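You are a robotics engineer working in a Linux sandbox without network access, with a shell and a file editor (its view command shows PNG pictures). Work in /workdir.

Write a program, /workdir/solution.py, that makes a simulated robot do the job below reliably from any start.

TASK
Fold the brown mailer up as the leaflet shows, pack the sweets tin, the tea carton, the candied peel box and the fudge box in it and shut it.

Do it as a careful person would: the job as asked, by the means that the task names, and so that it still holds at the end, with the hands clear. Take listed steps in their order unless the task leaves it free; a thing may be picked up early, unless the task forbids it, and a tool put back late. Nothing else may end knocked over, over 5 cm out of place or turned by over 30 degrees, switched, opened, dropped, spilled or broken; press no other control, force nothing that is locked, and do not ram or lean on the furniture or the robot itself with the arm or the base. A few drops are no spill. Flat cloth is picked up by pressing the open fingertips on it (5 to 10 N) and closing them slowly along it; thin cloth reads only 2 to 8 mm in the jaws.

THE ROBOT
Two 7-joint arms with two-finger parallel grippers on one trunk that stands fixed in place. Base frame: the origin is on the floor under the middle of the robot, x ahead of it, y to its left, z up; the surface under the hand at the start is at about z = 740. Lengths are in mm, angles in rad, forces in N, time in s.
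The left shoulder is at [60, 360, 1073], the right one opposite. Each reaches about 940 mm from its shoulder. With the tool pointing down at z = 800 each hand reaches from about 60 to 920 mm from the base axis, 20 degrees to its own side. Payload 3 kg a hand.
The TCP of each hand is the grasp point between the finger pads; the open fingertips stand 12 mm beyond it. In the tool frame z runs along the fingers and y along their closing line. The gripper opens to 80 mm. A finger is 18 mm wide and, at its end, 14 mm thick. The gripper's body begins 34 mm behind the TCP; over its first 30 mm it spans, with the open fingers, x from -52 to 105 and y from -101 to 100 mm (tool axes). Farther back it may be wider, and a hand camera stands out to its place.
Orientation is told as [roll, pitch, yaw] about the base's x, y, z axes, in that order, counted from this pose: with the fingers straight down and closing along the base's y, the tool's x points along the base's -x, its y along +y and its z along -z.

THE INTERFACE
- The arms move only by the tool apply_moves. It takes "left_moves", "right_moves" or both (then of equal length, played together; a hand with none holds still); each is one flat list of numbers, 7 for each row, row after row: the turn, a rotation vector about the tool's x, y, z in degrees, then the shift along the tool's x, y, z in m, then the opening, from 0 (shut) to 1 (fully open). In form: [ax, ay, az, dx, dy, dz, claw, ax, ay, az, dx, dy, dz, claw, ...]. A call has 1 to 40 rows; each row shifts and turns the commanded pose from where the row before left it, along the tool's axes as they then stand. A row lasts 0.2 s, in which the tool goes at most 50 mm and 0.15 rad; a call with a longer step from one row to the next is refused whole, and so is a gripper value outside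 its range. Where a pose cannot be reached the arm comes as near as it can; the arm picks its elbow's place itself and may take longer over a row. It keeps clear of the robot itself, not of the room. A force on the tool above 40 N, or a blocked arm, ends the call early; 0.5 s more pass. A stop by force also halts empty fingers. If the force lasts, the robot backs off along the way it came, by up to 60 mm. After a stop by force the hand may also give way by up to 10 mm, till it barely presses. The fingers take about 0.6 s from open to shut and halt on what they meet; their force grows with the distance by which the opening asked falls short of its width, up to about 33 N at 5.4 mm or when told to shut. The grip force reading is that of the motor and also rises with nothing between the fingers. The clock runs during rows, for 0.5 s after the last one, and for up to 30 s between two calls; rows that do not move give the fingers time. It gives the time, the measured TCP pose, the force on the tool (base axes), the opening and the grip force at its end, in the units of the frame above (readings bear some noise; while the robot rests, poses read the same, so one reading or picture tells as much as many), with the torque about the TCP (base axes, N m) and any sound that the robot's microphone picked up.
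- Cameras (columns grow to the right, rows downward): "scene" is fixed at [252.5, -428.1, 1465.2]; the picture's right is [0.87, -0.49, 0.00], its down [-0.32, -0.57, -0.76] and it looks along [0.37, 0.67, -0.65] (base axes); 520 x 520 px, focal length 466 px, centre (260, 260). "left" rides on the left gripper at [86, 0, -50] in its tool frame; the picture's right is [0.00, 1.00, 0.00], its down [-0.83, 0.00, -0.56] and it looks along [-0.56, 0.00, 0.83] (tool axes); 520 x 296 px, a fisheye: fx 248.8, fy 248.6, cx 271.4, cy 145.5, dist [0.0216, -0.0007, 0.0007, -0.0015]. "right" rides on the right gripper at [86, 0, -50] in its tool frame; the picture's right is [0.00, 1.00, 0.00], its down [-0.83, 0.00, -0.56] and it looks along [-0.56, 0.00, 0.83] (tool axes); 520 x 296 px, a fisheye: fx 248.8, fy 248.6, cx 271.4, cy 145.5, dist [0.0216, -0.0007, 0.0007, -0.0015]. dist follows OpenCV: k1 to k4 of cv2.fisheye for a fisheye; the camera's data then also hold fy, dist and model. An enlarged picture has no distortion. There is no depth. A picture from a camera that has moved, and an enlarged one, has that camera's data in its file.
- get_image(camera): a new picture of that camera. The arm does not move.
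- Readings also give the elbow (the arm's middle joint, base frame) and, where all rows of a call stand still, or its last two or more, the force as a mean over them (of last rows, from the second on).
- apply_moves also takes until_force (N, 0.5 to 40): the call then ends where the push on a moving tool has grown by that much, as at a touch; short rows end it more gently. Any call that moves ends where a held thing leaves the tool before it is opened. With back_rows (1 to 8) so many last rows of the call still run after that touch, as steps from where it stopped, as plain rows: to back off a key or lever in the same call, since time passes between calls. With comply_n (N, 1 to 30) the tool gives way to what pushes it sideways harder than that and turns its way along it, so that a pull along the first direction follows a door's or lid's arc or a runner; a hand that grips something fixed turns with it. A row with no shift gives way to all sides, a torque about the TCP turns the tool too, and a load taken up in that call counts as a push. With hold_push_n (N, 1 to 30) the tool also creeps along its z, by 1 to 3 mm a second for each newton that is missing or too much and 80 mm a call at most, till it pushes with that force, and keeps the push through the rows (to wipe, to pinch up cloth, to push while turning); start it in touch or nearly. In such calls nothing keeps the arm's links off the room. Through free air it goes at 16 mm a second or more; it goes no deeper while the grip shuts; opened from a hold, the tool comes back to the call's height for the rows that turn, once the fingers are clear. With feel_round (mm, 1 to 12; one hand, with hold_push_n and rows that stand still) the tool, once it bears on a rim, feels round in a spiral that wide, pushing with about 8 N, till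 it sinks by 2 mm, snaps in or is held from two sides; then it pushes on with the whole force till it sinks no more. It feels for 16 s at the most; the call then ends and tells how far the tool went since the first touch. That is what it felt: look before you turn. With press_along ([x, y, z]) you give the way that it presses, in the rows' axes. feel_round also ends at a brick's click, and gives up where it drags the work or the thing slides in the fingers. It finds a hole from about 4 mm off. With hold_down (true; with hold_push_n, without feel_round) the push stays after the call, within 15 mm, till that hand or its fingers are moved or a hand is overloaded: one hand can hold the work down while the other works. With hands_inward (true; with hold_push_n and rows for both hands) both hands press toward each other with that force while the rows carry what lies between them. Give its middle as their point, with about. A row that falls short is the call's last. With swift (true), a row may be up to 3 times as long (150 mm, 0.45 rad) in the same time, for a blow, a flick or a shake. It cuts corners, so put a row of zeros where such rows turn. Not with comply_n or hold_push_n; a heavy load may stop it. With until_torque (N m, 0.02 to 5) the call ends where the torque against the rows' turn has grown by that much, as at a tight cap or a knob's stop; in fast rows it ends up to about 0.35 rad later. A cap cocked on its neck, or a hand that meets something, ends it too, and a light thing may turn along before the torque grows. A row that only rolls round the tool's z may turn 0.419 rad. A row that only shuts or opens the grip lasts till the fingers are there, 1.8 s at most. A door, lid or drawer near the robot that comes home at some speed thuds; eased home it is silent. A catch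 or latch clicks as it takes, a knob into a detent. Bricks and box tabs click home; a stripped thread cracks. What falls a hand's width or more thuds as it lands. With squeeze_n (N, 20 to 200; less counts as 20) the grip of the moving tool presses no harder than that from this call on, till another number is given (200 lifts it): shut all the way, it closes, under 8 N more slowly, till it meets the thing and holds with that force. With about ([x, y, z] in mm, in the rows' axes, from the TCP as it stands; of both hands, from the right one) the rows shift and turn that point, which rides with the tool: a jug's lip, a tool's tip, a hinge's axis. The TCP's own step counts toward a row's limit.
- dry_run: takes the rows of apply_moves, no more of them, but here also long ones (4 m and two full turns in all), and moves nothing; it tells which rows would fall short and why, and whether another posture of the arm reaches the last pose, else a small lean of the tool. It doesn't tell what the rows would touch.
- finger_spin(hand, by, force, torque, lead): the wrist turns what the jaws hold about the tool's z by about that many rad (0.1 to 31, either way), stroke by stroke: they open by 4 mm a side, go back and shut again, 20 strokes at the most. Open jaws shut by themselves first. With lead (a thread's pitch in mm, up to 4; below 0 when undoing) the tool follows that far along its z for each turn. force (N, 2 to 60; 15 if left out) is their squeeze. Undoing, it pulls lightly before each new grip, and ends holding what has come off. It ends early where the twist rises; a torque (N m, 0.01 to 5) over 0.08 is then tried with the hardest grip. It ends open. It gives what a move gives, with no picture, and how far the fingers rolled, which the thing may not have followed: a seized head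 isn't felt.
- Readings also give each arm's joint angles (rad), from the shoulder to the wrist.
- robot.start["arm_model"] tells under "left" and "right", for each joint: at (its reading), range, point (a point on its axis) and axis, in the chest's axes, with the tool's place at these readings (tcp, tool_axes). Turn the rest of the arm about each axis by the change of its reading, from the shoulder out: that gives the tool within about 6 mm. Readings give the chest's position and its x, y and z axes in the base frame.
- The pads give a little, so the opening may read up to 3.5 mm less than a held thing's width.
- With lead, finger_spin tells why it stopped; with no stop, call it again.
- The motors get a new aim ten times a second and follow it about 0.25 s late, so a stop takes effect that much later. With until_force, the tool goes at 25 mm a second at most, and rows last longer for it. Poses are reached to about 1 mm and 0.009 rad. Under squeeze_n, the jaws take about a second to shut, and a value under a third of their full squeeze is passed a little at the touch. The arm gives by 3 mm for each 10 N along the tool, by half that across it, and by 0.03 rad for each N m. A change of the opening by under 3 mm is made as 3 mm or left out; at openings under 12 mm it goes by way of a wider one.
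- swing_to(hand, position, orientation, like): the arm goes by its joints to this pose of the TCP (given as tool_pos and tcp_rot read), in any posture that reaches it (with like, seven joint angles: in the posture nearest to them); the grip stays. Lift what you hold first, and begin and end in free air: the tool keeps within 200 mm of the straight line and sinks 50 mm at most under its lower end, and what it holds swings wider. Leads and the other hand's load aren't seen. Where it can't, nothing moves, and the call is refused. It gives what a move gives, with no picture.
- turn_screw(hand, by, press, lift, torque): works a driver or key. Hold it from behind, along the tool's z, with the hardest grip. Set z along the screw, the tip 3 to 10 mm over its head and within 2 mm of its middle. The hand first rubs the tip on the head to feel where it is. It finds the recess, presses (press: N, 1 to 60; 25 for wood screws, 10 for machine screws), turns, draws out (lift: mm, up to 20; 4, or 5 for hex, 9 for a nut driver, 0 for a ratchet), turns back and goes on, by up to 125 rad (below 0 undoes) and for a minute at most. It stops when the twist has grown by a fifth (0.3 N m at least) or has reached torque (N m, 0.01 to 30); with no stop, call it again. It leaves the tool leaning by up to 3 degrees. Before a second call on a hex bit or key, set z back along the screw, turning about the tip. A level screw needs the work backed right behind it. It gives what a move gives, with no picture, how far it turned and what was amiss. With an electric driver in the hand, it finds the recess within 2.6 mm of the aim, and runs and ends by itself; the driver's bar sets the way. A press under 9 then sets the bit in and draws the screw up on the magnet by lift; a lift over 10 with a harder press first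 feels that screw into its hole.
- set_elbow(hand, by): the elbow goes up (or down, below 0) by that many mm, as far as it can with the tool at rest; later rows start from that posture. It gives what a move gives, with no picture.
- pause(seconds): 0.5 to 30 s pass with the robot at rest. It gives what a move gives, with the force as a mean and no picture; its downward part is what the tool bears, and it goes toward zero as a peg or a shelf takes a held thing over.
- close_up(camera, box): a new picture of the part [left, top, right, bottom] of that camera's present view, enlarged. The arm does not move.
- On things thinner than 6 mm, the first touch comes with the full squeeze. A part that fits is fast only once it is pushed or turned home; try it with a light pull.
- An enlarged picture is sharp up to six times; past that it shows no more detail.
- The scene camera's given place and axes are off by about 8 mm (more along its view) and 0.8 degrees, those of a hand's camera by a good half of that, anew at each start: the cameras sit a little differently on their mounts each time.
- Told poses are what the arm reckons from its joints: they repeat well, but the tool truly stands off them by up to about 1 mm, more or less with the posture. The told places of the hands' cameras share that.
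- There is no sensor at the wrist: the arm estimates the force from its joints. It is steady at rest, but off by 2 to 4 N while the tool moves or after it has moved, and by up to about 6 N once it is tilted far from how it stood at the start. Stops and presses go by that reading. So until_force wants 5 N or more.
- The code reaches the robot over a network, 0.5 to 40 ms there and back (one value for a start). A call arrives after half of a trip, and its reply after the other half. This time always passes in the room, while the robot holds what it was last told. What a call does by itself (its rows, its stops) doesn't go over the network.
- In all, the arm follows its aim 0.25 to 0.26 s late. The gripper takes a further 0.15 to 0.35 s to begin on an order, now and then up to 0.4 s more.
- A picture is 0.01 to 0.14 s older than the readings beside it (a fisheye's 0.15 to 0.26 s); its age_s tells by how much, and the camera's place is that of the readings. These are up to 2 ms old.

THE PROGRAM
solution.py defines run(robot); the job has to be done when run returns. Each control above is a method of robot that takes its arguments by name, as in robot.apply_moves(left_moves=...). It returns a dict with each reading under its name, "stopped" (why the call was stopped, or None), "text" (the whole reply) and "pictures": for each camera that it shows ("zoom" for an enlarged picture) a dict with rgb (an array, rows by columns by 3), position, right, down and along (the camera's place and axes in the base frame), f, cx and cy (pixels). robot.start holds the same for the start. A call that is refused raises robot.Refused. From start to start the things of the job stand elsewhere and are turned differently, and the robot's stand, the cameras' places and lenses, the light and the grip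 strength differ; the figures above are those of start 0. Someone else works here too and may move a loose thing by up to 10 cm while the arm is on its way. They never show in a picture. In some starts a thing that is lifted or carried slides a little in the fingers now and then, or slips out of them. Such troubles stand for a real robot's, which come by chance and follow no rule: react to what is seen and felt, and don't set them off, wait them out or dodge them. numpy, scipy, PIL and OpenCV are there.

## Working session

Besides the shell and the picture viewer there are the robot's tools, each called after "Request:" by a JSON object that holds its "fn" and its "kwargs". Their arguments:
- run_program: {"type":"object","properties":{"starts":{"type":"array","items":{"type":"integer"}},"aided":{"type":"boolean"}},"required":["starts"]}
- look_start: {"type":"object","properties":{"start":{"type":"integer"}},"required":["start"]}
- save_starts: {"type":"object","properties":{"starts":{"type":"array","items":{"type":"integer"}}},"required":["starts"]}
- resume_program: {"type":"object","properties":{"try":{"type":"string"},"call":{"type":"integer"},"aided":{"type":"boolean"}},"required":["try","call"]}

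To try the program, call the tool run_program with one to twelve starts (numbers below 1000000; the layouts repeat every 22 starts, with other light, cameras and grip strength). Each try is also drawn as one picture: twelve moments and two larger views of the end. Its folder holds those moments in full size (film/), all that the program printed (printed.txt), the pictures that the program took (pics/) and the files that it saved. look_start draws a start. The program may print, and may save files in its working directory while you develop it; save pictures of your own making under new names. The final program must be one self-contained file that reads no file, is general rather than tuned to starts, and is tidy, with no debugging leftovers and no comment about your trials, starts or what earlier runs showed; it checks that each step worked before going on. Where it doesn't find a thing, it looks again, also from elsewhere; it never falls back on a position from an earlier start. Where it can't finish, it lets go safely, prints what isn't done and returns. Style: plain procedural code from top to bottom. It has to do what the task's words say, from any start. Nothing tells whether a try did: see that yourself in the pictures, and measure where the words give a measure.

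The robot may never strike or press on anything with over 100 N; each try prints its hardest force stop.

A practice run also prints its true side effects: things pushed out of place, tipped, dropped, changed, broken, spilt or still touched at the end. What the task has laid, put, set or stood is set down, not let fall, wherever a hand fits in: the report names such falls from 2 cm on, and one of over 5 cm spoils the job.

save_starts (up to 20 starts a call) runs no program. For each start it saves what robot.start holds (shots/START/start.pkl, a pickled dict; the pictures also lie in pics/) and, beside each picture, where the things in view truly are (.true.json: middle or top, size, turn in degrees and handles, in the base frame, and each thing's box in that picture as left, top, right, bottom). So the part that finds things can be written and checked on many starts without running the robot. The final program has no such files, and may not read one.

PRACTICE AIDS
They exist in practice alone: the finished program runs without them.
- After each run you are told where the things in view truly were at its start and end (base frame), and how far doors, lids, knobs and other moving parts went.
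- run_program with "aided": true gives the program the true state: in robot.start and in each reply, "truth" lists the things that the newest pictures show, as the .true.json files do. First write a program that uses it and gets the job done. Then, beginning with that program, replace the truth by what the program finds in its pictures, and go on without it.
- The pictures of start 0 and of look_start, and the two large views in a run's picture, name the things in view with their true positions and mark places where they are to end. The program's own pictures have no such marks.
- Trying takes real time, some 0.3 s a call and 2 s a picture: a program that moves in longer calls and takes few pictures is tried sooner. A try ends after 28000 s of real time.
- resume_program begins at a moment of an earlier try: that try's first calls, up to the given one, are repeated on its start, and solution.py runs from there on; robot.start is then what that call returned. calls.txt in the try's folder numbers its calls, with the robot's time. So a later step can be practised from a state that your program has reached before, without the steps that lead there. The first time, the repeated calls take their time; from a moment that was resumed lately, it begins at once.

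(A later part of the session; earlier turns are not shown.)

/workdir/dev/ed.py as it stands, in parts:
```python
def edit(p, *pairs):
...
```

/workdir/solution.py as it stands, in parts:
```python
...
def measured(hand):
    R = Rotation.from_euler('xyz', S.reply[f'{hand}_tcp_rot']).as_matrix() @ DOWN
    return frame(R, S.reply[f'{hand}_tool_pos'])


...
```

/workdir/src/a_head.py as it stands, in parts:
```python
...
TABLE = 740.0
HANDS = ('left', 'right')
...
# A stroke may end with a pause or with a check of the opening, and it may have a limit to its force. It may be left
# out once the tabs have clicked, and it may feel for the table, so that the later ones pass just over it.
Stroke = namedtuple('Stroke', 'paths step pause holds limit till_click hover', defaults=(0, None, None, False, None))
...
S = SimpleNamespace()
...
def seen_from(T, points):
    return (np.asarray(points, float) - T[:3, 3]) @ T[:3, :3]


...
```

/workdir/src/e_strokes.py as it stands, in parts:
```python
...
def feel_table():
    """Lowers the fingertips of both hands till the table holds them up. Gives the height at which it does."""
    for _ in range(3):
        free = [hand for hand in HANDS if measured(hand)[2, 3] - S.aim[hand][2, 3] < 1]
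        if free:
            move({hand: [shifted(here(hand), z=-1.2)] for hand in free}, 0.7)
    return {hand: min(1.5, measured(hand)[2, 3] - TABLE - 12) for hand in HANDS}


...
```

```bash
cd /workdir; python3 - <<'E'
for run,a,b in (('125_start68',18,26),('125_start75',20,28),('125_start1',18,24)):
    print(run)
    for l in open(f'runs/{run}/log.txt'):
        n,name,r=l.split(' ',2); r=eval(r)
        if a<=int(n)<=b and 'left_force' in r: print(n,name[:5],r['left_tool_pos'],r['left_force'],r['right_tool_pos'],r['right_force'],[k for k in r if 'leant' in k])
E
```

```text
125_start68
19 apply [663.7, 307.5, 755.0] [-0.3, 0.0, -0.1] [462.9, -2.4, 755.2] [-1.3, -0.7, 0.5] []
20 apply [663.5, 307.6, 751.5] [-0.1, -0.2, -0.7] [463.0, -2.4, 753.1] [-2.8, -2.4, 6.2] []
21 apply [663.3, 307.7, 750.0] [-0.3, 0.1, -1.2] [463.0, -2.4, 753.1] [-2.5, -2.3, 5.8] []
22 apply [663.3, 307.6, 750.0] [-0.5, 0.3, 1.1] [463.0, -2.4, 753.1] [-2.5, -2.2, 5.7] []
23 apply [653.0, 298.6, 750.9] [0.5, -0.6, -1.0] [473.7, 6.4, 753.8] [-2.1, -0.6, -0.2] []
24 apply [582.2, 293.9, 751.4] [-0.4, -0.1, -1.5] [431.5, -13.4, 754.5] [-0.5, 0.8, 0.5] []
25 apply [587.0, 298.0, 761.4] [-0.4, -0.5, -1.5] [426.5, -18.5, 764.2] [-0.9, 0.0, -0.9] []
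26 apply [586.9, 298.8, 820.4] [-0.3, -0.3, -1.5] [426.9, -18.7, 824.3] [-1.0, -0.3, -1.4] []
125_start75
21 apply [562.4, 228.2, 755.0] [1.8, -0.2, -1.2] [255.6, 22.8, 755.5] [-0.9, -1.3, 0.8] []
22 apply [562.6, 228.5, 751.8] [0.0, -1.7, 1.3] [255.9, 22.9, 751.2] [-1.3, 1.1, 1.6] []
23 apply [562.6, 228.5, 751.8] [-0.8, -1.5, 4.8] [255.8, 23.0, 749.6] [-1.6, 0.7, -1.0] []
24 apply [562.6, 228.5, 751.8] [-0.7, -1.4, 4.6] [255.7, 22.8, 748.8] [-0.5, 0.5, 2.1] []
25 apply [562.6, 228.5, 751.8] [-0.7, -1.5, 4.6] [255.6, 22.8, 747.8] [-0.5, -0.2, 1.0] []
26 apply [548.6, 224.4, 753.7] [0.9, -0.2, -1.2] [259.6, 23.9, 748.9] [-27.1, -7.7, 5.6] []
27 apply [472.0, 256.2, 752.8] [1.8, 0.8, -0.8] [255.6, -10.8, 749.3] [-11.9, 3.5, -4.9] []
28 apply [472.1, 256.2, 752.5] [1.5, 0.1, -0.5] [249.4, -10.6, 749.3] [-20.0, 2.5, 3.7] []
125_start1
19 apply [549.2, 275.1, 755.1] [-0.2, -0.9, 1.3] [322.1, -16.3, 755.2] [-1.5, -1.1, -1.0] []
20 apply [549.1, 275.0, 752.5] [0.3, -0.2, 3.8] [322.3, -16.1, 753.4] [-3.1, -3.2, 4.6] []
21 apply [537.2, 267.2, 753.5] [0.3, -0.3, 0.5] [333.4, -8.1, 754.2] [-2.0, -1.5, -1.0] []
22 apply [484.2, 257.9, 753.8] [0.1, 0.4, 0.7] [332.9, -49.4, 754.5] [-0.6, -0.9, 0.1] []
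23 apply [488.7, 262.3, 763.8] [0.2, 0.7, -0.3] [327.9, -54.8, 764.7] [-1.3, -1.1, -0.6] []
24 apply [488.4, 262.8, 823.7] [1.1, -0.1, -0.2] [327.9, -54.8, 824.0] [-0.9, 0.1, -1.0] []
```

```bash
cd /workdir; python3 - <<'E'
import sys; sys.path.insert(0,'dev')
from ed import edit
edit('src/e_strokes.py',
('''    """Lowers the fingertips of both hands till the table holds them up. Gives the height at which it does."""
    for _ in range(3):
        free = [hand for hand in HANDS if measured(hand)[2, 3] - S.aim[hand][2, 3] < 1]
''','''    """Lowers the fingertips that are over the table till it holds them up. Gives its height as each arm reckons it."""
    over = [hand for hand in HANDS if seen_from(S.table, S.aim[hand][:3, 3])[0] > 8]
    for _ in range(2):
        free = [hand for hand in over if measured(hand)[2, 3] - S.aim[hand][2, 3] < 1]
'''),
("{hand: min(1.5, measured(hand)[2, 3] - TABLE - 12) for hand in HANDS}","{hand: np.clip(measured(hand)[2, 3] - TABLE - 12, -2.5 * (hand in over), 1.5) for hand in HANDS}"))
edit('src/a_head.py',
("so that the later ones pass just over it.","so that the later ones hover just over it."))
E
./mk.sh; awk 'length>120' solution.py; cp solution.py dev/sol_127.py; timeout 100 python3 /tmp/fake0.py 9 2 2>&1 | tail -5
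```

```text
START 9 0:[360, 116, -90]; calls 49 clock 86 cpu 7
START 2 0:[507, 140, -90]arms=21; calls 45 clock 82 cpu 6
```

Request:
{"fn": "run_program", "kwargs": {"starts": [66,67,77,90,97,81]}}

```text
start 66: the program ran to its end; ended at 698 s after 414 calls; force stops 0; side effects: none; picture: runs/127_start66/film.png
truly, at the start (base frame, mm): brown mailer middle [474.0, 84.0, 741.0], turned -110.0 degrees; sweets tin middle [402.0, 426.0, 750.0], turned -148.0 degrees; brown mailer inside top [478.0, 83.0, 743.0], turned -110.0 degrees; tea carton middle [516.0, 421.0, 750.0], turned -43.0 degrees; candied peel box middle [775.0, 338.0, 749.0], turned -84.0 degrees; fudge box middle [625.0, 376.0, 750.0], turned 46.0 degrees; brown mailer right lid wing middle [606.0, -77.0, 741.0], turned to 0.0 degrees (shut 90.0, open 0.0); brown mailer lid middle [643.0, 22.0, 741.0], turned to -0.0 degrees (shut 90.0, open 0.0); brown mailer back wall middle [559.0, 53.0, 741.0], turned to -0.0 degrees (shut 90.0, open 0.0); brown mailer right back ear middle [517.0, -56.0, 741.0], turned to 0.0 degrees (shut 90.0, open 0.0); brown mailer tuck flap middle [722.0, -8.0, 741.0], turned to -0.0 degrees (shut 90.0, open 0.0); brown mailer right outer wall middle [431.0, -33.0, 741.0], turned to -0.0 degrees (shut 90.0, open 0.0); brown mailer left lid wing middle [680.0, 120.0, 741.0], turned to 0.0 degrees (shut 90.0, open 0.0); brown mailer right wall top middle [419.0, -66.0, 741.0], turned to 0.0 degrees (shut 90.0, open 0.0); brown mailer left back ear middle [598.0, 162.0, 741.0], turned to 0.0 degrees (shut 90.0, open 0.0); napkin middle [672.0, -208.0, 757.0], its own corners [[685.0, -227.0, 740.0], [713.0, -304.0, 768.0], [567.0, -308.0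, 741.0], [589.0, -131.0, 741.0]], 32% lying open
truly, at the end (base frame, mm): brown mailer middle [520.0, 116.0, 741.0], turned -114.0 degrees; brown mailer right wall top middle [484.0, 34.0, 805.0], turned to 81.0 degrees (shut 90.0, open 0.0); brown mailer left wall top middle [557.0, 199.0, 805.0], turned to 78.9 degrees (shut 90.0, open 0.0); brown mailer right outer wall middle [482.0, 31.0, 773.0], turned to 89.6 degrees (shut 90.0, open 0.0); brown mailer right front ear middle [453.0, 48.0, 772.0], turned to 89.5 degrees (shut 90.0, open 0.0); brown mailer right lid wing middle [488.0, 43.0, 780.0], turned to 95.8 degrees (shut 90.0, open 0.0); brown mailer right inner wall middle [485.0, 37.0, 775.0], turned to 98.3 degrees (shut 90.0, open 0.0); brown mailer left front ear middle [527.0, 212.0, 772.0], turned to 89.5 degrees (shut 90.0, open 0.0); brown mailer left outer wall middle [559.0, 202.0, 773.0], turned to 89.7 degrees (shut 90.0, open 0.0); brown mailer left lid wing middle [554.0, 190.0, 780.0], turned to 92.6 degrees (shut 90.0, open 0.0); brown mailer left inner wall middle [556.0, 195.0, 775.0], turned to 100.3 degrees (shut 90.0, open 0.0); holder side middle [421.0, -235.0, 766.0], turned -90.0 degrees; holder side middle [375.0, -235.0, 766.0], turned -90.0 degrees; holder side middle [467.0, -235.0, 766.0], turned -90.0 degrees; brown mailer lid middle [521.0, 116.0, 803.0], turned to 90.3 degrees (shut 90.0, open 0.0); brown mailer tuck flap middle [469.0, 139.0, 773.0], turned to 89.3 degrees (shut 90.0, open 0.0)
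truly, parts that move: brown mailer right lid wing turns from 90 (shut) to 0 (open) degrees: 0 at the start, 0 to 166.3 on the way, 95.8 at the end; brown mailer lid turns from 90 (shut) to 0 (open) degrees: -0 at the start, -1.7 to 90.3 on the way, 90.3 at the end; brown mailer back wall turns from 90 (shut) to 0 (open) degrees: -0 at the start, -0 to 137.9 on the way, 91.2 at the end; brown mailer right back ear turns from 90 (shut) to 0 (open) degrees: 0 at the start, -4.9 to 132.9 on the way, 89.5 at the end; brown mailer tuck flap turns from 90 (shut) to 0 (open) degrees: -0 at the start, -0.8 to 89.3 on the way, 89.3 at the end; brown mailer right outer wall turns from 90 (shut) to 0 (open) degrees: -0 at the start, -0 to 90.4 on the way, 89.6 at the end; brown mailer left lid wing turns from 90 (shut) to 0 (open) degrees: 0 at the start, 0 to 162.3 on the way, 92.6 at the end; brown mailer right wall top turns from 90 (shut) to 0 (open) degrees: 0 at the start, -0.3 to 98.3 on the way, 81 at the end
The mailer is folded, packed and shut.

start 67: the program ran to its end; ended at 816 s after 464 calls; force stops 0; side effects: none; picture: runs/127_start67/film.png
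truly, at the start (base frame, mm): brown mailer middle [434.0, 127.0, 741.0], turned -100.0 degrees; sweets tin middle [633.0, 287.0, 750.0], turned -161.0 degrees; brown mailer inside top [438.0, 126.0, 743.0], turned -100.0 degrees; tea carton middle [424.0, 451.0, 750.0], turned 10.0 degrees; candied peel box middle [514.0, 452.0, 749.0], turned -110.0 degrees; fudge box middle [674.0, 454.0, 750.0], turned 148.0 degrees; brown mailer left inner wall middle [469.0, 318.0, 741.0], turned to 0.0 degrees (shut 90.0, open 0.0); brown mailer right outer wall middle [412.0, 4.0, 741.0], turned to -0.0 degrees (shut 90.0, open 0.0); brown mailer left wall top middle [463.0, 284.0, 741.0], turned to 0.0 degrees (shut 90.0, open 0.0); brown mailer right front ear middle [326.0, 28.0, 741.0], turned to -0.0 degrees (shut 90.0, open 0.0); brown mailer right wall top middle [406.0, -31.0, 741.0], turned to 0.0 degrees (shut 90.0, open 0.0); brown mailer front wall middle [346.0, 143.0, 741.0], turned to 0.0 degrees (shut 90.0, open 0.0); brown mailer right back ear middle [502.0, -3.0, 741.0], turned to 0.0 degrees (shut 90.0, open 0.0); brown mailer left front ear middle [367.0, 257.0, 741.0], turned to -0.0 degrees (shut 90.0, open 0.0); brown mailer right inner wall middle [400.0, -64.0, 741.0], turned to 0.0 degrees (shut 90.0, open 0.0); brown mailer back wall middle [524.0, 111.0, 741.0], turned to -0.0 degrees (shut 90.0, open 0.0)
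truly, at the end (base frame, mm): brown mailer right wall top middle [489.0, -14.0, 805.0], turned to 80.2 degrees (shut 90.0, open 0.0); brown mailer left wall top middle [512.0, 165.0, 805.0], turned to 79.4 degrees (shut 90.0, open 0.0); holder side middle [421.0, -235.0, 766.0], turned -90.0 degrees; holder side middle [467.0, -235.0, 766.0], turned -90.0 degrees; holder side middle [375.0, -235.0, 766.0], turned -90.0 degrees; brown mailer right outer wall middle [489.0, -17.0, 773.0], turned to 89.6 degrees (shut 90.0, open 0.0); brown mailer left front ear middle [479.0, 169.0, 772.0], turned to 89.5 degrees (shut 90.0, open 0.0); brown mailer left outer wall middle [512.0, 168.0, 773.0], turned to 89.7 degrees (shut 90.0, open 0.0); brown mailer right inner wall middle [490.0, -10.0, 775.0], turned to 99.0 degrees (shut 90.0, open 0.0); brown mailer right lid wing middle [491.0, -3.0, 780.0], turned to 97.9 degrees (shut 90.0, open 0.0); brown mailer left lid wing middle [511.0, 155.0, 780.0], turned to 94.2 degrees (shut 90.0, open 0.0); brown mailer left inner wall middle [511.0, 161.0, 775.0], turned to 99.8 degrees (shut 90.0, open 0.0); brown mailer lid middle [501.0, 75.0, 803.0], turned to 90.4 degrees (shut 90.0, open 0.0); brown mailer tuck flap middle [444.0, 82.0, 773.0], turned to 89.2 degrees (shut 90.0, open 0.0); brown mailer front wall middle [441.0, 83.0, 773.0], turned to 89.2 degrees (shut 90.0, open 0.0); brown mailer back wall middle [558.0, 68.0, 773.0], turned to 91.2 degrees (shut 90.0, open 0.0)
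truly, parts that move: brown mailer left inner wall turns from 90 (shut) to 0 (open) degrees: 0 at the start, -0.1 to 112.2 on the way, 99.8 at the end; brown mailer right outer wall turns from 90 (shut) to 0 (open) degrees: -0 at the start, -0.1 to 90.4 on the way, 89.6 at the end; brown mailer left wall top turns from 90 (shut) to 0 (open) degrees: 0 at the start, -0.4 to 96.8 on the way, 79.4 at the end; brown mailer right front ear turns from 90 (shut) to 0 (open) degrees: -0 at the start, -34.9 to 140.9 on the way, 89.5 at the end; brown mailer right wall top turns from 90 (shut) to 0 (open) degrees: 0 at the start, -0.3 to 98.3 on the way, 80.2 at the end; brown mailer front wall turns from 90 (shut) to 0 (open) degrees: 0 at the start, 0 to 148.7 on the way, 89.2 at the end; brown mailer right back ear turns from 90 (shut) to 0 (open) degrees: 0 at the start, -5.2 to 131.1 on the way, 89.5 at the end; brown mailer left front ear turns from 90 (shut) to 0 (open) degrees: -0 at the start, -34.9 to 143.5 on the way, 89.5 at the end
The mailer is folded, packed and shut.

start 77: the program ran to its end; ended at 761 s after 445 calls; force stops 0; side effects: none; picture: runs/127_start77/film.png
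truly, at the start (base frame, mm): brown mailer middle [373.0, 152.0, 741.0], turned -101.0 degrees; sweets tin middle [634.0, 483.0, 750.0], turned -75.0 degrees; brown mailer inside top [377.0, 152.0, 743.0], turned -101.0 degrees; tea carton middle [682.0, 384.0, 750.0], turned -118.0 degrees; candied peel box middle [470.0, 471.0, 749.0], turned 93.0 degrees; fudge box middle [543.0, 373.0, 750.0], turned 20.0 degrees; brown mailer right back ear middle [439.0, 21.0, 741.0], turned to 0.0 degrees (shut 90.0, open 0.0); brown mailer right lid wing middle [530.0, 15.0, 741.0], turned to 0.0 degrees (shut 90.0, open 0.0); brown mailer back wall middle [462.0, 135.0, 741.0], turned to -0.0 degrees (shut 90.0, open 0.0); brown mailer lid middle [550.0, 118.0, 741.0], turned to -0.0 degrees (shut 90.0, open 0.0); brown mailer right outer wall middle [350.0, 30.0, 741.0], turned to -0.0 degrees (shut 90.0, open 0.0); brown mailer left inner wall middle [410.0, 343.0, 741.0], turned to 0.0 degrees (shut 90.0, open 0.0); brown mailer right wall top middle [343.0, -5.0, 741.0], turned to 0.0 degrees (shut 90.0, open 0.0); brown mailer tuck flap middle [633.0, 102.0, 741.0], turned to -0.0 degrees (shut 90.0, open 0.0); brown mailer left wall top middle [404.0, 309.0, 741.0], turned to 0.0 degrees (shut 90.0, open 0.0); brown mailer right inner wall middle [337.0, -38.0, 741.0], turned to 0.0 degrees (shut 90.0, open 0.0)
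truly, at the end (base frame, mm): brown mailer middle [511.0, 56.0, 741.0], turned -87.0 degrees; brown mailer right wall top middle [515.0, -34.0, 805.0], turned to 79.5 degrees (shut 90.0, open 0.0); brown mailer left wall top middle [507.0, 146.0, 805.0], turned to 79.5 degrees (shut 90.0, open 0.0); holder side middle [417.0, -235.0, 766.0], turned -90.0 degrees; holder side middle [371.0, -235.0, 766.0], turned -90.0 degrees; brown mailer right front ear middle [482.0, -35.0, 772.0], turned to 89.5 degrees (shut 90.0, open 0.0); brown mailer right outer wall middle [515.0, -37.0, 773.0], turned to 89.7 degrees (shut 90.0, open 0.0); brown mailer left outer wall middle [507.0, 150.0, 773.0], turned to 89.7 degrees (shut 90.0, open 0.0); brown mailer right lid wing middle [515.0, -23.0, 780.0], turned to 97.3 degrees (shut 90.0, open 0.0); brown mailer right inner wall middle [515.0, -30.0, 775.0], turned to 99.8 degrees (shut 90.0, open 0.0); brown mailer left lid wing middle [507.0, 137.0, 780.0], turned to 93.3 degrees (shut 90.0, open 0.0); brown mailer left inner wall middle [507.0, 142.0, 775.0], turned to 99.8 degrees (shut 90.0, open 0.0); holder side middle [325.0, -235.0, 766.0], turned -90.0 degrees; napkin middle [622.0, -208.0, 757.0], its own corners [[635.0, -227.0, 740.0], [663.0, -304.0, 768.0], [517.0, -308.0, 741.0], [539.0, -131.0, 741.0]], 32% lying open; brown mailer lid middle [511.0, 56.0, 803.0], turned to 90.1 degrees (shut 90.0, open 0.0); brown mailer tuck flap middle [455.0, 54.0, 774.0], turned to 89.5 degrees (shut 90.0, open 0.0)
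truly, parts that move: brown mailer right back ear turns from 90 (shut) to 0 (open) degrees: 0 at the start, -5.5 to 131.3 on the way, 89.5 at the end; brown mailer right lid wing turns from 90 (shut) to 0 (open) degrees: 0 at the start, 0 to 168.5 on the way, 97.3 at the end; brown mailer back wall turns from 90 (shut) to 0 (open) degrees: -0 at the start, -0 to 138.3 on the way, 91.2 at the end; brown mailer lid turns from 90 (shut) to 0 (open) degrees: -0 at the start, -2 to 90.1 on the way, 90.1 at the end; brown mailer right outer wall turns from 90 (shut) to 0 (open) degrees: -0 at the start, -0.4 to 90.4 on the way, 89.7 at the end; brown mailer left inner wall turns from 90 (shut) to 0 (open) degrees: 0 at the start, 0 to 108.9 on the way, 99.8 at the end; brown mailer right wall top turns from 90 (shut) to 0 (open) degrees: 0 at the start, -0.4 to 98.2 on the way, 79.5 at the end; brown mailer tuck flap turns from 90 (shut) to 0 (open) degrees: -0 at the start, -0.6 to 115.6 on the way, 89.5 at the end
While packing the fudge box: it does not lie as it did.
The mailer is folded, packed and shut.

start 90: the program ran to its end; ended at 898 s after 521 calls; force stops 0; side effects: none; picture: runs/127_start90/film.png
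truly, at the start (base frame, mm): brown mailer middle [563.0, 154.0, 741.0], turned -95.0 degrees; sweets tin middle [544.0, 437.0, 750.0], turned -1.0 degrees; brown mailer inside top [567.0, 153.0, 743.0], turned -95.0 degrees; tea carton middle [644.0, 496.0, 750.0], turned 43.0 degrees; candied peel box middle [753.0, 469.0, 749.0], turned 83.0 degrees; fudge box middle [745.0, 365.0, 750.0], turned 179.0 degrees; brown mailer right outer wall middle [552.0, 29.0, 741.0], turned to -0.0 degrees (shut 90.0, open 0.0); brown mailer right front ear middle [464.0, 46.0, 741.0], turned to -0.0 degrees (shut 90.0, open 0.0); brown mailer right wall top middle [549.0, -6.0, 741.0], turned to 0.0 degrees (shut 90.0, open 0.0); brown mailer right inner wall middle [546.0, -40.0, 741.0], turned to 0.0 degrees (shut 90.0, open 0.0); brown mailer front wall middle [474.0, 162.0, 741.0], turned to 0.0 degrees (shut 90.0, open 0.0); brown mailer right back ear middle [642.0, 30.0, 741.0], turned to 0.0 degrees (shut 90.0, open 0.0); brown mailer back wall middle [654.0, 145.0, 741.0], turned to -0.0 degrees (shut 90.0, open 0.0); holder side middle [521.0, -185.0, 766.0], turned -90.0 degrees; holder side middle [475.0, -185.0, 766.0], turned -90.0 degrees; holder side middle [567.0, -185.0, 766.0], turned -90.0 degrees
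truly, at the end (base frame, mm): brown mailer middle [521.0, 25.0, 741.0], turned -89.0 degrees; holder side middle [475.0, -185.0, 766.0], turned -90.0 degrees; holder side middle [521.0, -185.0, 766.0], turned -90.0 degrees; brown mailer left wall top middle [519.0, 115.0, 805.0], turned to 79.7 degrees (shut 90.0, open 0.0); brown mailer right wall top middle [523.0, -66.0, 805.0], turned to 74.1 degrees (shut 90.0, open 0.0); holder side middle [567.0, -185.0, 766.0], turned -90.0 degrees; brown mailer left outer wall middle [519.0, 118.0, 773.0], turned to 89.6 degrees (shut 90.0, open 0.0); brown mailer right outer wall middle [524.0, -69.0, 773.0], turned to 89.8 degrees (shut 90.0, open 0.0); brown mailer right inner wall middle [523.0, -62.0, 775.0], turned to 105.0 degrees (shut 90.0, open 0.0); brown mailer left inner wall middle [519.0, 111.0, 775.0], turned to 99.5 degrees (shut 90.0, open 0.0); brown mailer right lid wing middle [524.0, -56.0, 779.0], turned to 94.5 degrees (shut 90.0, open 0.0); brown mailer lid middle [522.0, 25.0, 803.0], turned to 90.7 degrees (shut 90.0, open 0.0); brown mailer tuck flap middle [465.0, 23.0, 773.0], turned to 89.0 degrees (shut 90.0, open 0.0); brown mailer front wall middle [462.0, 23.0, 773.0], turned to 89.2 degrees (shut 90.0, open 0.0); brown mailer back wall middle [580.0, 26.0, 773.0], turned to 91.2 degrees (shut 90.0, open 0.0); napkin holder middle [603.0, -420.0, 747.0], turned -90.0 degrees
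truly, parts that move: brown mailer right outer wall turns from 90 (shut) to 0 (open) degrees: -0 at the start, -0.4 to 90.4 on the way, 89.8 at the end; brown mailer right front ear turns from 90 (shut) to 0 (open) degrees: -0 at the start, -32.9 to 141.6 on the way, 89.5 at the end; brown mailer right wall top turns from 90 (shut) to 0 (open) degrees: 0 at the start, -0.3 to 98.2 on the way, 74.1 at the end; brown mailer right inner wall turns from 90 (shut) to 0 (open) degrees: 0 at the start, -0.1 to 108.9 on the way, 105 at the end; brown mailer front wall turns from 90 (shut) to 0 (open) degrees: 0 at the start, 0 to 148.2 on the way, 89.2 at the end; brown mailer right back ear turns from 90 (shut) to 0 (open) degrees: 0 at the start, -6.3 to 131.1 on the way, 89.6 at the end; brown mailer back wall turns from 90 (shut) to 0 (open) degrees: -0 at the start, -0 to 138.7 on the way, 91.2 at the end; brown mailer left front ear turns from 90 (shut) to 0 (open) degrees: -0 at the start, -32.9 to 144.1 on the way, 89.5 at the end
While folding the tuck: the left fingers stand 0.0 mm apart.
The mailer is folded, packed and shut.

start 97: the program ran to its end; ended at 854 s after 487 calls; force stops 0; side effects: none; picture: runs/127_start97/film.png
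truly, at the start (base frame, mm): brown mailer middle [408.0, 125.0, 741.0], turned -118.0 degrees; sweets tin middle [452.0, 483.0, 750.0], turned 135.0 degrees; brown mailer inside top [411.0, 123.0, 743.0], turned -118.0 degrees; tea carton middle [575.0, 464.0, 750.0], turned 3.0 degrees; candied peel box middle [614.0, 247.0, 749.0], turned -63.0 degrees; fudge box middle [474.0, 391.0, 750.0], turned 156.0 degrees; brown mailer back wall middle [488.0, 82.0, 741.0], turned to -0.0 degrees (shut 90.0, open 0.0); brown mailer lid middle [566.0, 40.0, 741.0], turned to -0.0 degrees (shut 90.0, open 0.0); brown mailer left back ear middle [542.0, 185.0, 741.0], turned to 0.0 degrees (shut 90.0, open 0.0); brown mailer right back ear middle [431.0, -20.0, 741.0], turned to 0.0 degrees (shut 90.0, open 0.0); brown mailer left outer wall middle [468.0, 235.0, 741.0], turned to -0.0 degrees (shut 90.0, open 0.0); brown mailer left lid wing middle [616.0, 132.0, 741.0], turned to 0.0 degrees (shut 90.0, open 0.0); brown mailer right outer wall middle [348.0, 15.0, 741.0], turned to -0.0 degrees (shut 90.0, open 0.0); brown mailer right lid wing middle [516.0, -53.0, 741.0], turned to 0.0 degrees (shut 90.0, open 0.0); brown mailer front wall middle [329.0, 168.0, 741.0], turned to 0.0 degrees (shut 90.0, open 0.0); brown mailer left wall top middle [484.0, 266.0, 741.0], turned to 0.0 degrees (shut 90.0, open 0.0)
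truly, at the end (base frame, mm): brown mailer middle [514.0, 7.0, 741.0], turned -92.0 degrees; holder side middle [417.0, -235.0, 766.0], turned -90.0 degrees; brown mailer left wall top middle [517.0, 97.0, 805.0], turned to 79.2 degrees (shut 90.0, open 0.0); brown mailer right wall top middle [512.0, -83.0, 805.0], turned to 79.7 degrees (shut 90.0, open 0.0); holder side middle [371.0, -235.0, 766.0], turned -90.0 degrees; brown mailer left outer wall middle [517.0, 100.0, 773.0], turned to 89.7 degrees (shut 90.0, open 0.0); brown mailer right front ear middle [478.0, -82.0, 772.0], turned to 89.5 degrees (shut 90.0, open 0.0); holder side middle [325.0, -235.0, 766.0], turned -90.0 degrees; brown mailer left lid wing middle [517.0, 87.0, 780.0], turned to 96.0 degrees (shut 90.0, open 0.0); brown mailer left inner wall middle [517.0, 93.0, 775.0], turned to 100.1 degrees (shut 90.0, open 0.0); brown mailer right outer wall middle [511.0, -86.0, 773.0], turned to 89.6 degrees (shut 90.0, open 0.0); brown mailer right inner wall middle [512.0, -79.0, 775.0], turned to 99.5 degrees (shut 90.0, open 0.0); napkin middle [622.0, -208.0, 757.0], its own corners [[635.0, -226.0, 740.0], [663.0, -303.0, 768.0], [517.0, -308.0, 741.0], [539.0, -131.0, 741.0]], 32% lying open; brown mailer lid middle [515.0, 7.0, 803.0], turned to 90.1 degrees (shut 90.0, open 0.0); brown mailer tuck flap middle [458.0, 9.0, 774.0], turned to 89.5 degrees (shut 90.0, open 0.0); brown mailer front wall middle [455.0, 9.0, 773.0], turned to 89.2 degrees (shut 90.0, open 0.0)
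truly, parts that move: brown mailer back wall turns from 90 (shut) to 0 (open) degrees: -0 at the start, -0 to 138.3 on the way, 91.2 at the end; brown mailer lid turns from 90 (shut) to 0 (open) degrees: -0 at the start, -2.5 to 90.1 on the way, 90.1 at the end; brown mailer left back ear turns from 90 (shut) to 0 (open) degrees: 0 at the start, -5.6 to 136.7 on the way, 89.5 at the end; brown mailer right back ear turns from 90 (shut) to 0 (open) degrees: 0 at the start, -5.6 to 130.1 on the way, 89.5 at the end; brown mailer left outer wall turns from 90 (shut) to 0 (open) degrees: -0 at the start, -0 to 90.4 on the way, 89.7 at the end; brown mailer left lid wing turns from 90 (shut) to 0 (open) degrees: 0 at the start, 0 to 166.7 on the way, 96 at the end; brown mailer right outer wall turns from 90 (shut) to 0 (open) degrees: -0 at the start, -1 to 90.4 on the way, 89.6 at the end; brown mailer right lid wing turns from 90 (shut) to 0 (open) degrees: 0 at the start, 0 to 169.9 on the way, 92.9 at the end
The mailer is folded, packed and shut.

start 81: the program ran to its end; ended at 860 s after 512 calls; force stops 0; side effects: none; picture: runs/127_start81/film.png
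truly, at the start (base frame, mm): brown mailer middle [418.0, 155.0, 741.0], turned -92.0 degrees; sweets tin middle [337.0, 406.0, 750.0], turned -115.0 degrees; brown mailer inside top [422.0, 155.0, 743.0], turned -92.0 degrees; tea carton middle [447.0, 463.0, 750.0], turned 132.0 degrees; candied peel box middle [666.0, 384.0, 749.0], turned 106.0 degrees; fudge box middle [552.0, 399.0, 750.0], turned -94.0 degrees; brown mailer back wall middle [509.0, 152.0, 741.0], turned to -0.0 degrees (shut 90.0, open 0.0); brown mailer right back ear middle [503.0, 36.0, 741.0], turned to 0.0 degrees (shut 90.0, open 0.0); brown mailer lid middle [597.0, 149.0, 741.0], turned to -0.0 degrees (shut 90.0, open 0.0); brown mailer right lid wing middle [595.0, 44.0, 741.0], turned to 0.0 degrees (shut 90.0, open 0.0); brown mailer right outer wall middle [414.0, 30.0, 741.0], turned to -0.0 degrees (shut 90.0, open 0.0); brown mailer right wall top middle [413.0, -5.0, 741.0], turned to 0.0 degrees (shut 90.0, open 0.0); brown mailer left back ear middle [511.0, 268.0, 741.0], turned to 0.0 degrees (shut 90.0, open 0.0); brown mailer right inner wall middle [412.0, -39.0, 741.0], turned to 0.0 degrees (shut 90.0, open 0.0); brown mailer left inner wall middle [424.0, 349.0, 741.0], turned to 0.0 degrees (shut 90.0, open 0.0); brown mailer left lid wing middle [601.0, 254.0, 741.0], turned to 0.0 degrees (shut 90.0, open 0.0)
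truly, at the end (base frame, mm): brown mailer middle [511.0, 14.0, 741.0], turned -88.0 degrees; holder side middle [417.0, -235.0, 766.0], turned -90.0 degrees; brown mailer right wall top middle [515.0, -76.0, 805.0], turned to 77.5 degrees (shut 90.0, open 0.0); brown mailer left wall top middle [508.0, 104.0, 805.0], turned to 79.5 degrees (shut 90.0, open 0.0); holder side middle [371.0, -235.0, 766.0], turned -90.0 degrees; brown mailer right outer wall middle [515.0, -79.0, 773.0], turned to 89.7 degrees (shut 90.0, open 0.0); brown mailer left outer wall middle [508.0, 107.0, 773.0], turned to 89.7 degrees (shut 90.0, open 0.0); brown mailer right inner wall middle [515.0, -72.0, 775.0], turned to 101.7 degrees (shut 90.0, open 0.0); brown mailer left inner wall middle [508.0, 100.0, 775.0], turned to 99.7 degrees (shut 90.0, open 0.0); holder side middle [325.0, -235.0, 766.0], turned -90.0 degrees; napkin middle [622.0, -208.0, 757.0], its own corners [[635.0, -227.0, 740.0], [663.0, -304.0, 768.0], [517.0, -308.0, 741.0], [539.0, -131.0, 741.0]], 32% lying open; brown mailer lid middle [511.0, 14.0, 803.0], turned to 90.6 degrees (shut 90.0, open 0.0); brown mailer front wall middle [452.0, 12.0, 773.0], turned to 89.2 degrees (shut 90.0, open 0.0); napkin holder middle [453.0, -470.0, 747.0], turned -90.0 degrees; lemon peg middle [630.0, -450.0, 774.0], turned -90.0 degrees; peg block middle [630.0, -480.0, 747.0], turned -90.0 degrees
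truly, parts that move: brown mailer back wall turns from 90 (shut) to 0 (open) degrees: -0 at the start, -0 to 138 on the way, 91.2 at the end; brown mailer right back ear turns from 90 (shut) to 0 (open) degrees: 0 at the start, -5.1 to 131.5 on the way, 89.5 at the end; brown mailer lid turns from 90 (shut) to 0 (open) degrees: -0 at the start, -2.2 to 90.6 on the way, 90.6 at the end; brown mailer right lid wing turns from 90 (shut) to 0 (open) degrees: 0 at the start, 0 to 163.2 on the way, 93.1 at the end; brown mailer right outer wall turns from 90 (shut) to 0 (open) degrees: -0 at the start, -0.2 to 90.4 on the way, 89.7 at the end; brown mailer right wall top turns from 90 (shut) to 0 (open) degrees: 0 at the start, -0.4 to 98.2 on the way, 77.5 at the end; brown mailer left back ear turns from 90 (shut) to 0 (open) degrees: 0 at the start, -5.1 to 131.4 on the way, 89.5 at the end; brown mailer right inner wall turns from 90 (shut) to 0 (open) degrees: 0 at the start, -0.1 to 107.7 on the way, 101.7 at the end
While raising the back wall: the left hand has no clear way to its next place.
While packing the tea carton: stopped in row 9 (left hand): the held thing left the tool.
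While folding the tuck: the left fingers stand 0.0 mm apart.
The mailer is folded, packed and shut.
```

```bash
cd /workdir; cat dev/packed.py; python3 dev/packed.py 127_start66 127_start67 127_start77 127_start90 127_start97 127_start81; cat runs/127_*/printed.txt | grep -v "^The mailer is"
```

```text
import sys,glob,os
from PIL import Image, ImageDraw
runs=sys.argv[1:]
W=Image.new('RGB',(1600,200*len(runs)))
for j,run in enumerate(runs):
    calls=[l.split() for l in open(f'runs/{run}/calls.txt')]
    pics=sorted([p for p in glob.glob(f'runs/{run}/pics/*.png') if not os.path.basename(p).startswith('000')], key=lambda p:int(os.path.basename(p).split('_')[0]))
    groups=[];k=0;prev=False
    for c in calls:
        im=c[3] in('get_image','close_up')
        if im:
            if not prev: groups.append((c[0],[]))
            groups[-1][1].append(pics[k]); k+=1
        prev=im
    idx=[i for i in range(1,len(groups)) if len(groups[i-1][1])==1 and len(groups[i][1])==2]
    idx=[i for i in idx if int(groups[i][0])>250][-4:]
    after=next(i for i in range(idx[-1]+1,len(groups)) if len(groups[i][1])==3)
    for i,g in enumerate(idx[1:]+[after]):
        im=Image.open(groups[g][1][1 if run[-2:] not in('82','78') else 0]).convert('RGB').crop((60,0,460,200))
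        ImageDraw.Draw(im).text((4,4),f'{run} call {groups[g][0]}',fill=(255,0,0)); W.paste(im,(i*400,j*200))
W.save('pics/a.png')
While packing the fudge box: it does not lie as it did.
While raising the back wall: the left hand has no clear way to its next place.
While packing the tea carton: stopped in row 9 (left hand): the held thing left the tool.
While folding the tuck: the left fingers stand 0.0 mm apart.
While folding the tuck: the left fingers stand 0.0 mm apart.
```

View /workdir/pics/a.png

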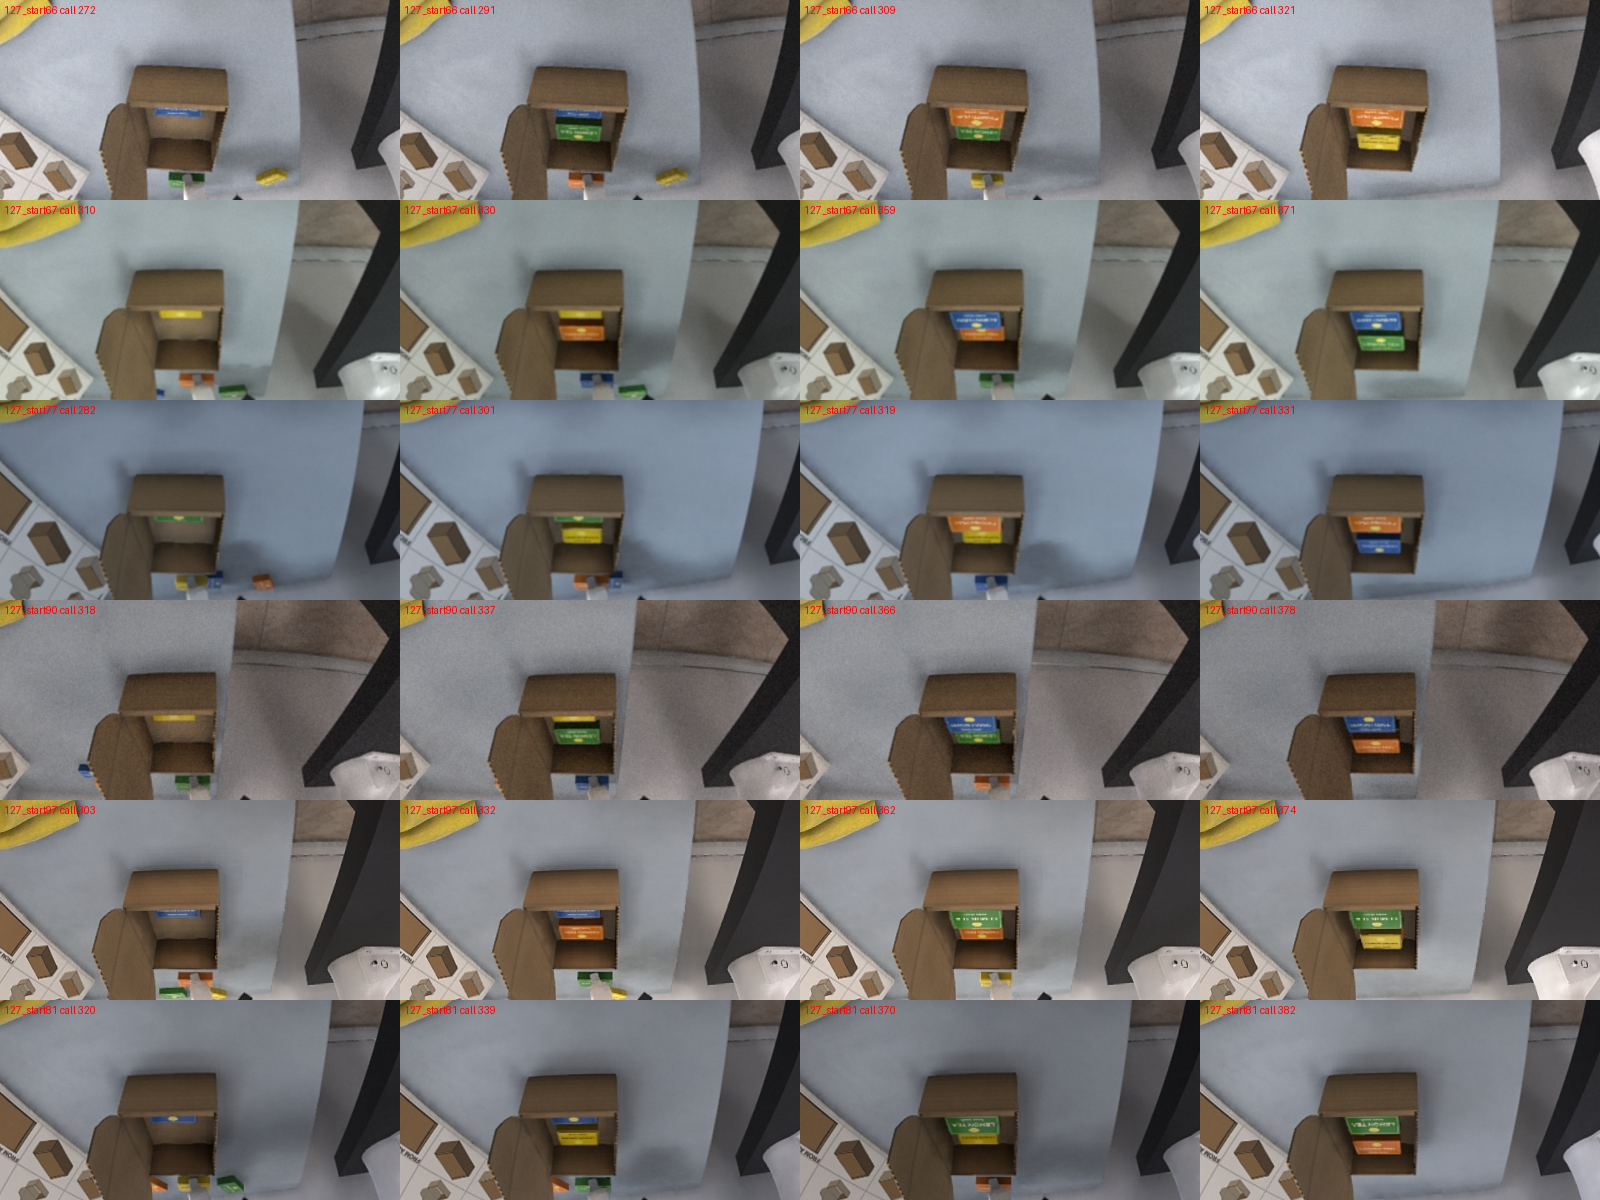

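```bash
cd /workdir; grep -l "folding the tuck: " runs/1[01]*/printed.txt runs/12*/printed.txt; grep -n "def tuck_strokes" -A28 src/e_strokes.py; cmp solution.py dev/sol_127.py
```

```text
runs/127_start81/printed.txt
runs/127_start90/printed.txt
369:def tuck_strokes(hand, state):
370-    angles = np.linspace(max(0, state.get('tuck', 0) - 5), 92, 7)
371-    return [*take_hold(hand, tuck_grip(hand, angles[0], 0)),
372-            go(hand, 12, *(tuck_grip(hand, angle) for angle in angles), pause=4, holds=CARD),
373-            go(hand, 12, tuck_grip(hand, 75), tuck_grip(hand, 55, 0)), *let_go(hand, tuck_grip(hand, 55, 0), 40)]
374-
375-
376-def lid_strokes(hand, state):
377-    """The fingers straddle the tuck's crease, steer the tuck in behind the front wall and press the lid home.
378-
379-    The other hand bears on the top edge of a side wall meanwhile, so that the box stays in place.
380-    """
381-    other, side = OTHER[hand], SIDE[hand]
382-
383-    def cap(tuck):
384-        c, s = cs(tuck)
385-        gap = 57 * s - 2
386-        return tips(0, 74 - gap / 2, 181 + 57 * c, side * 90, gap=gap)
387-
388-    def straddle(lid, tuck, on_tuck, on_lid, slack=0):
389-        (c, s), (ct, st) = cs(lid), cs(tuck)
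390-        along, inward = np.array([(-s, c), (-c, -s)])
391-        crease = (60, 64.5) + 115 * along
392-        front = crease + on_tuck * (ct * along + st * inward) + 1.5 * (st * along - ct * inward)
393-        rear = crease - on_lid * along - (1.5 + slack) * inward
394-        y, z = rear - front
395-        return tips(0, *(front + rear) / 2, side * 90, np.degrees(np.arctan2(z, y)), 0, np.hypot(y, z))
396-
397-    def push(lid, on_lid, lean, gap):
```

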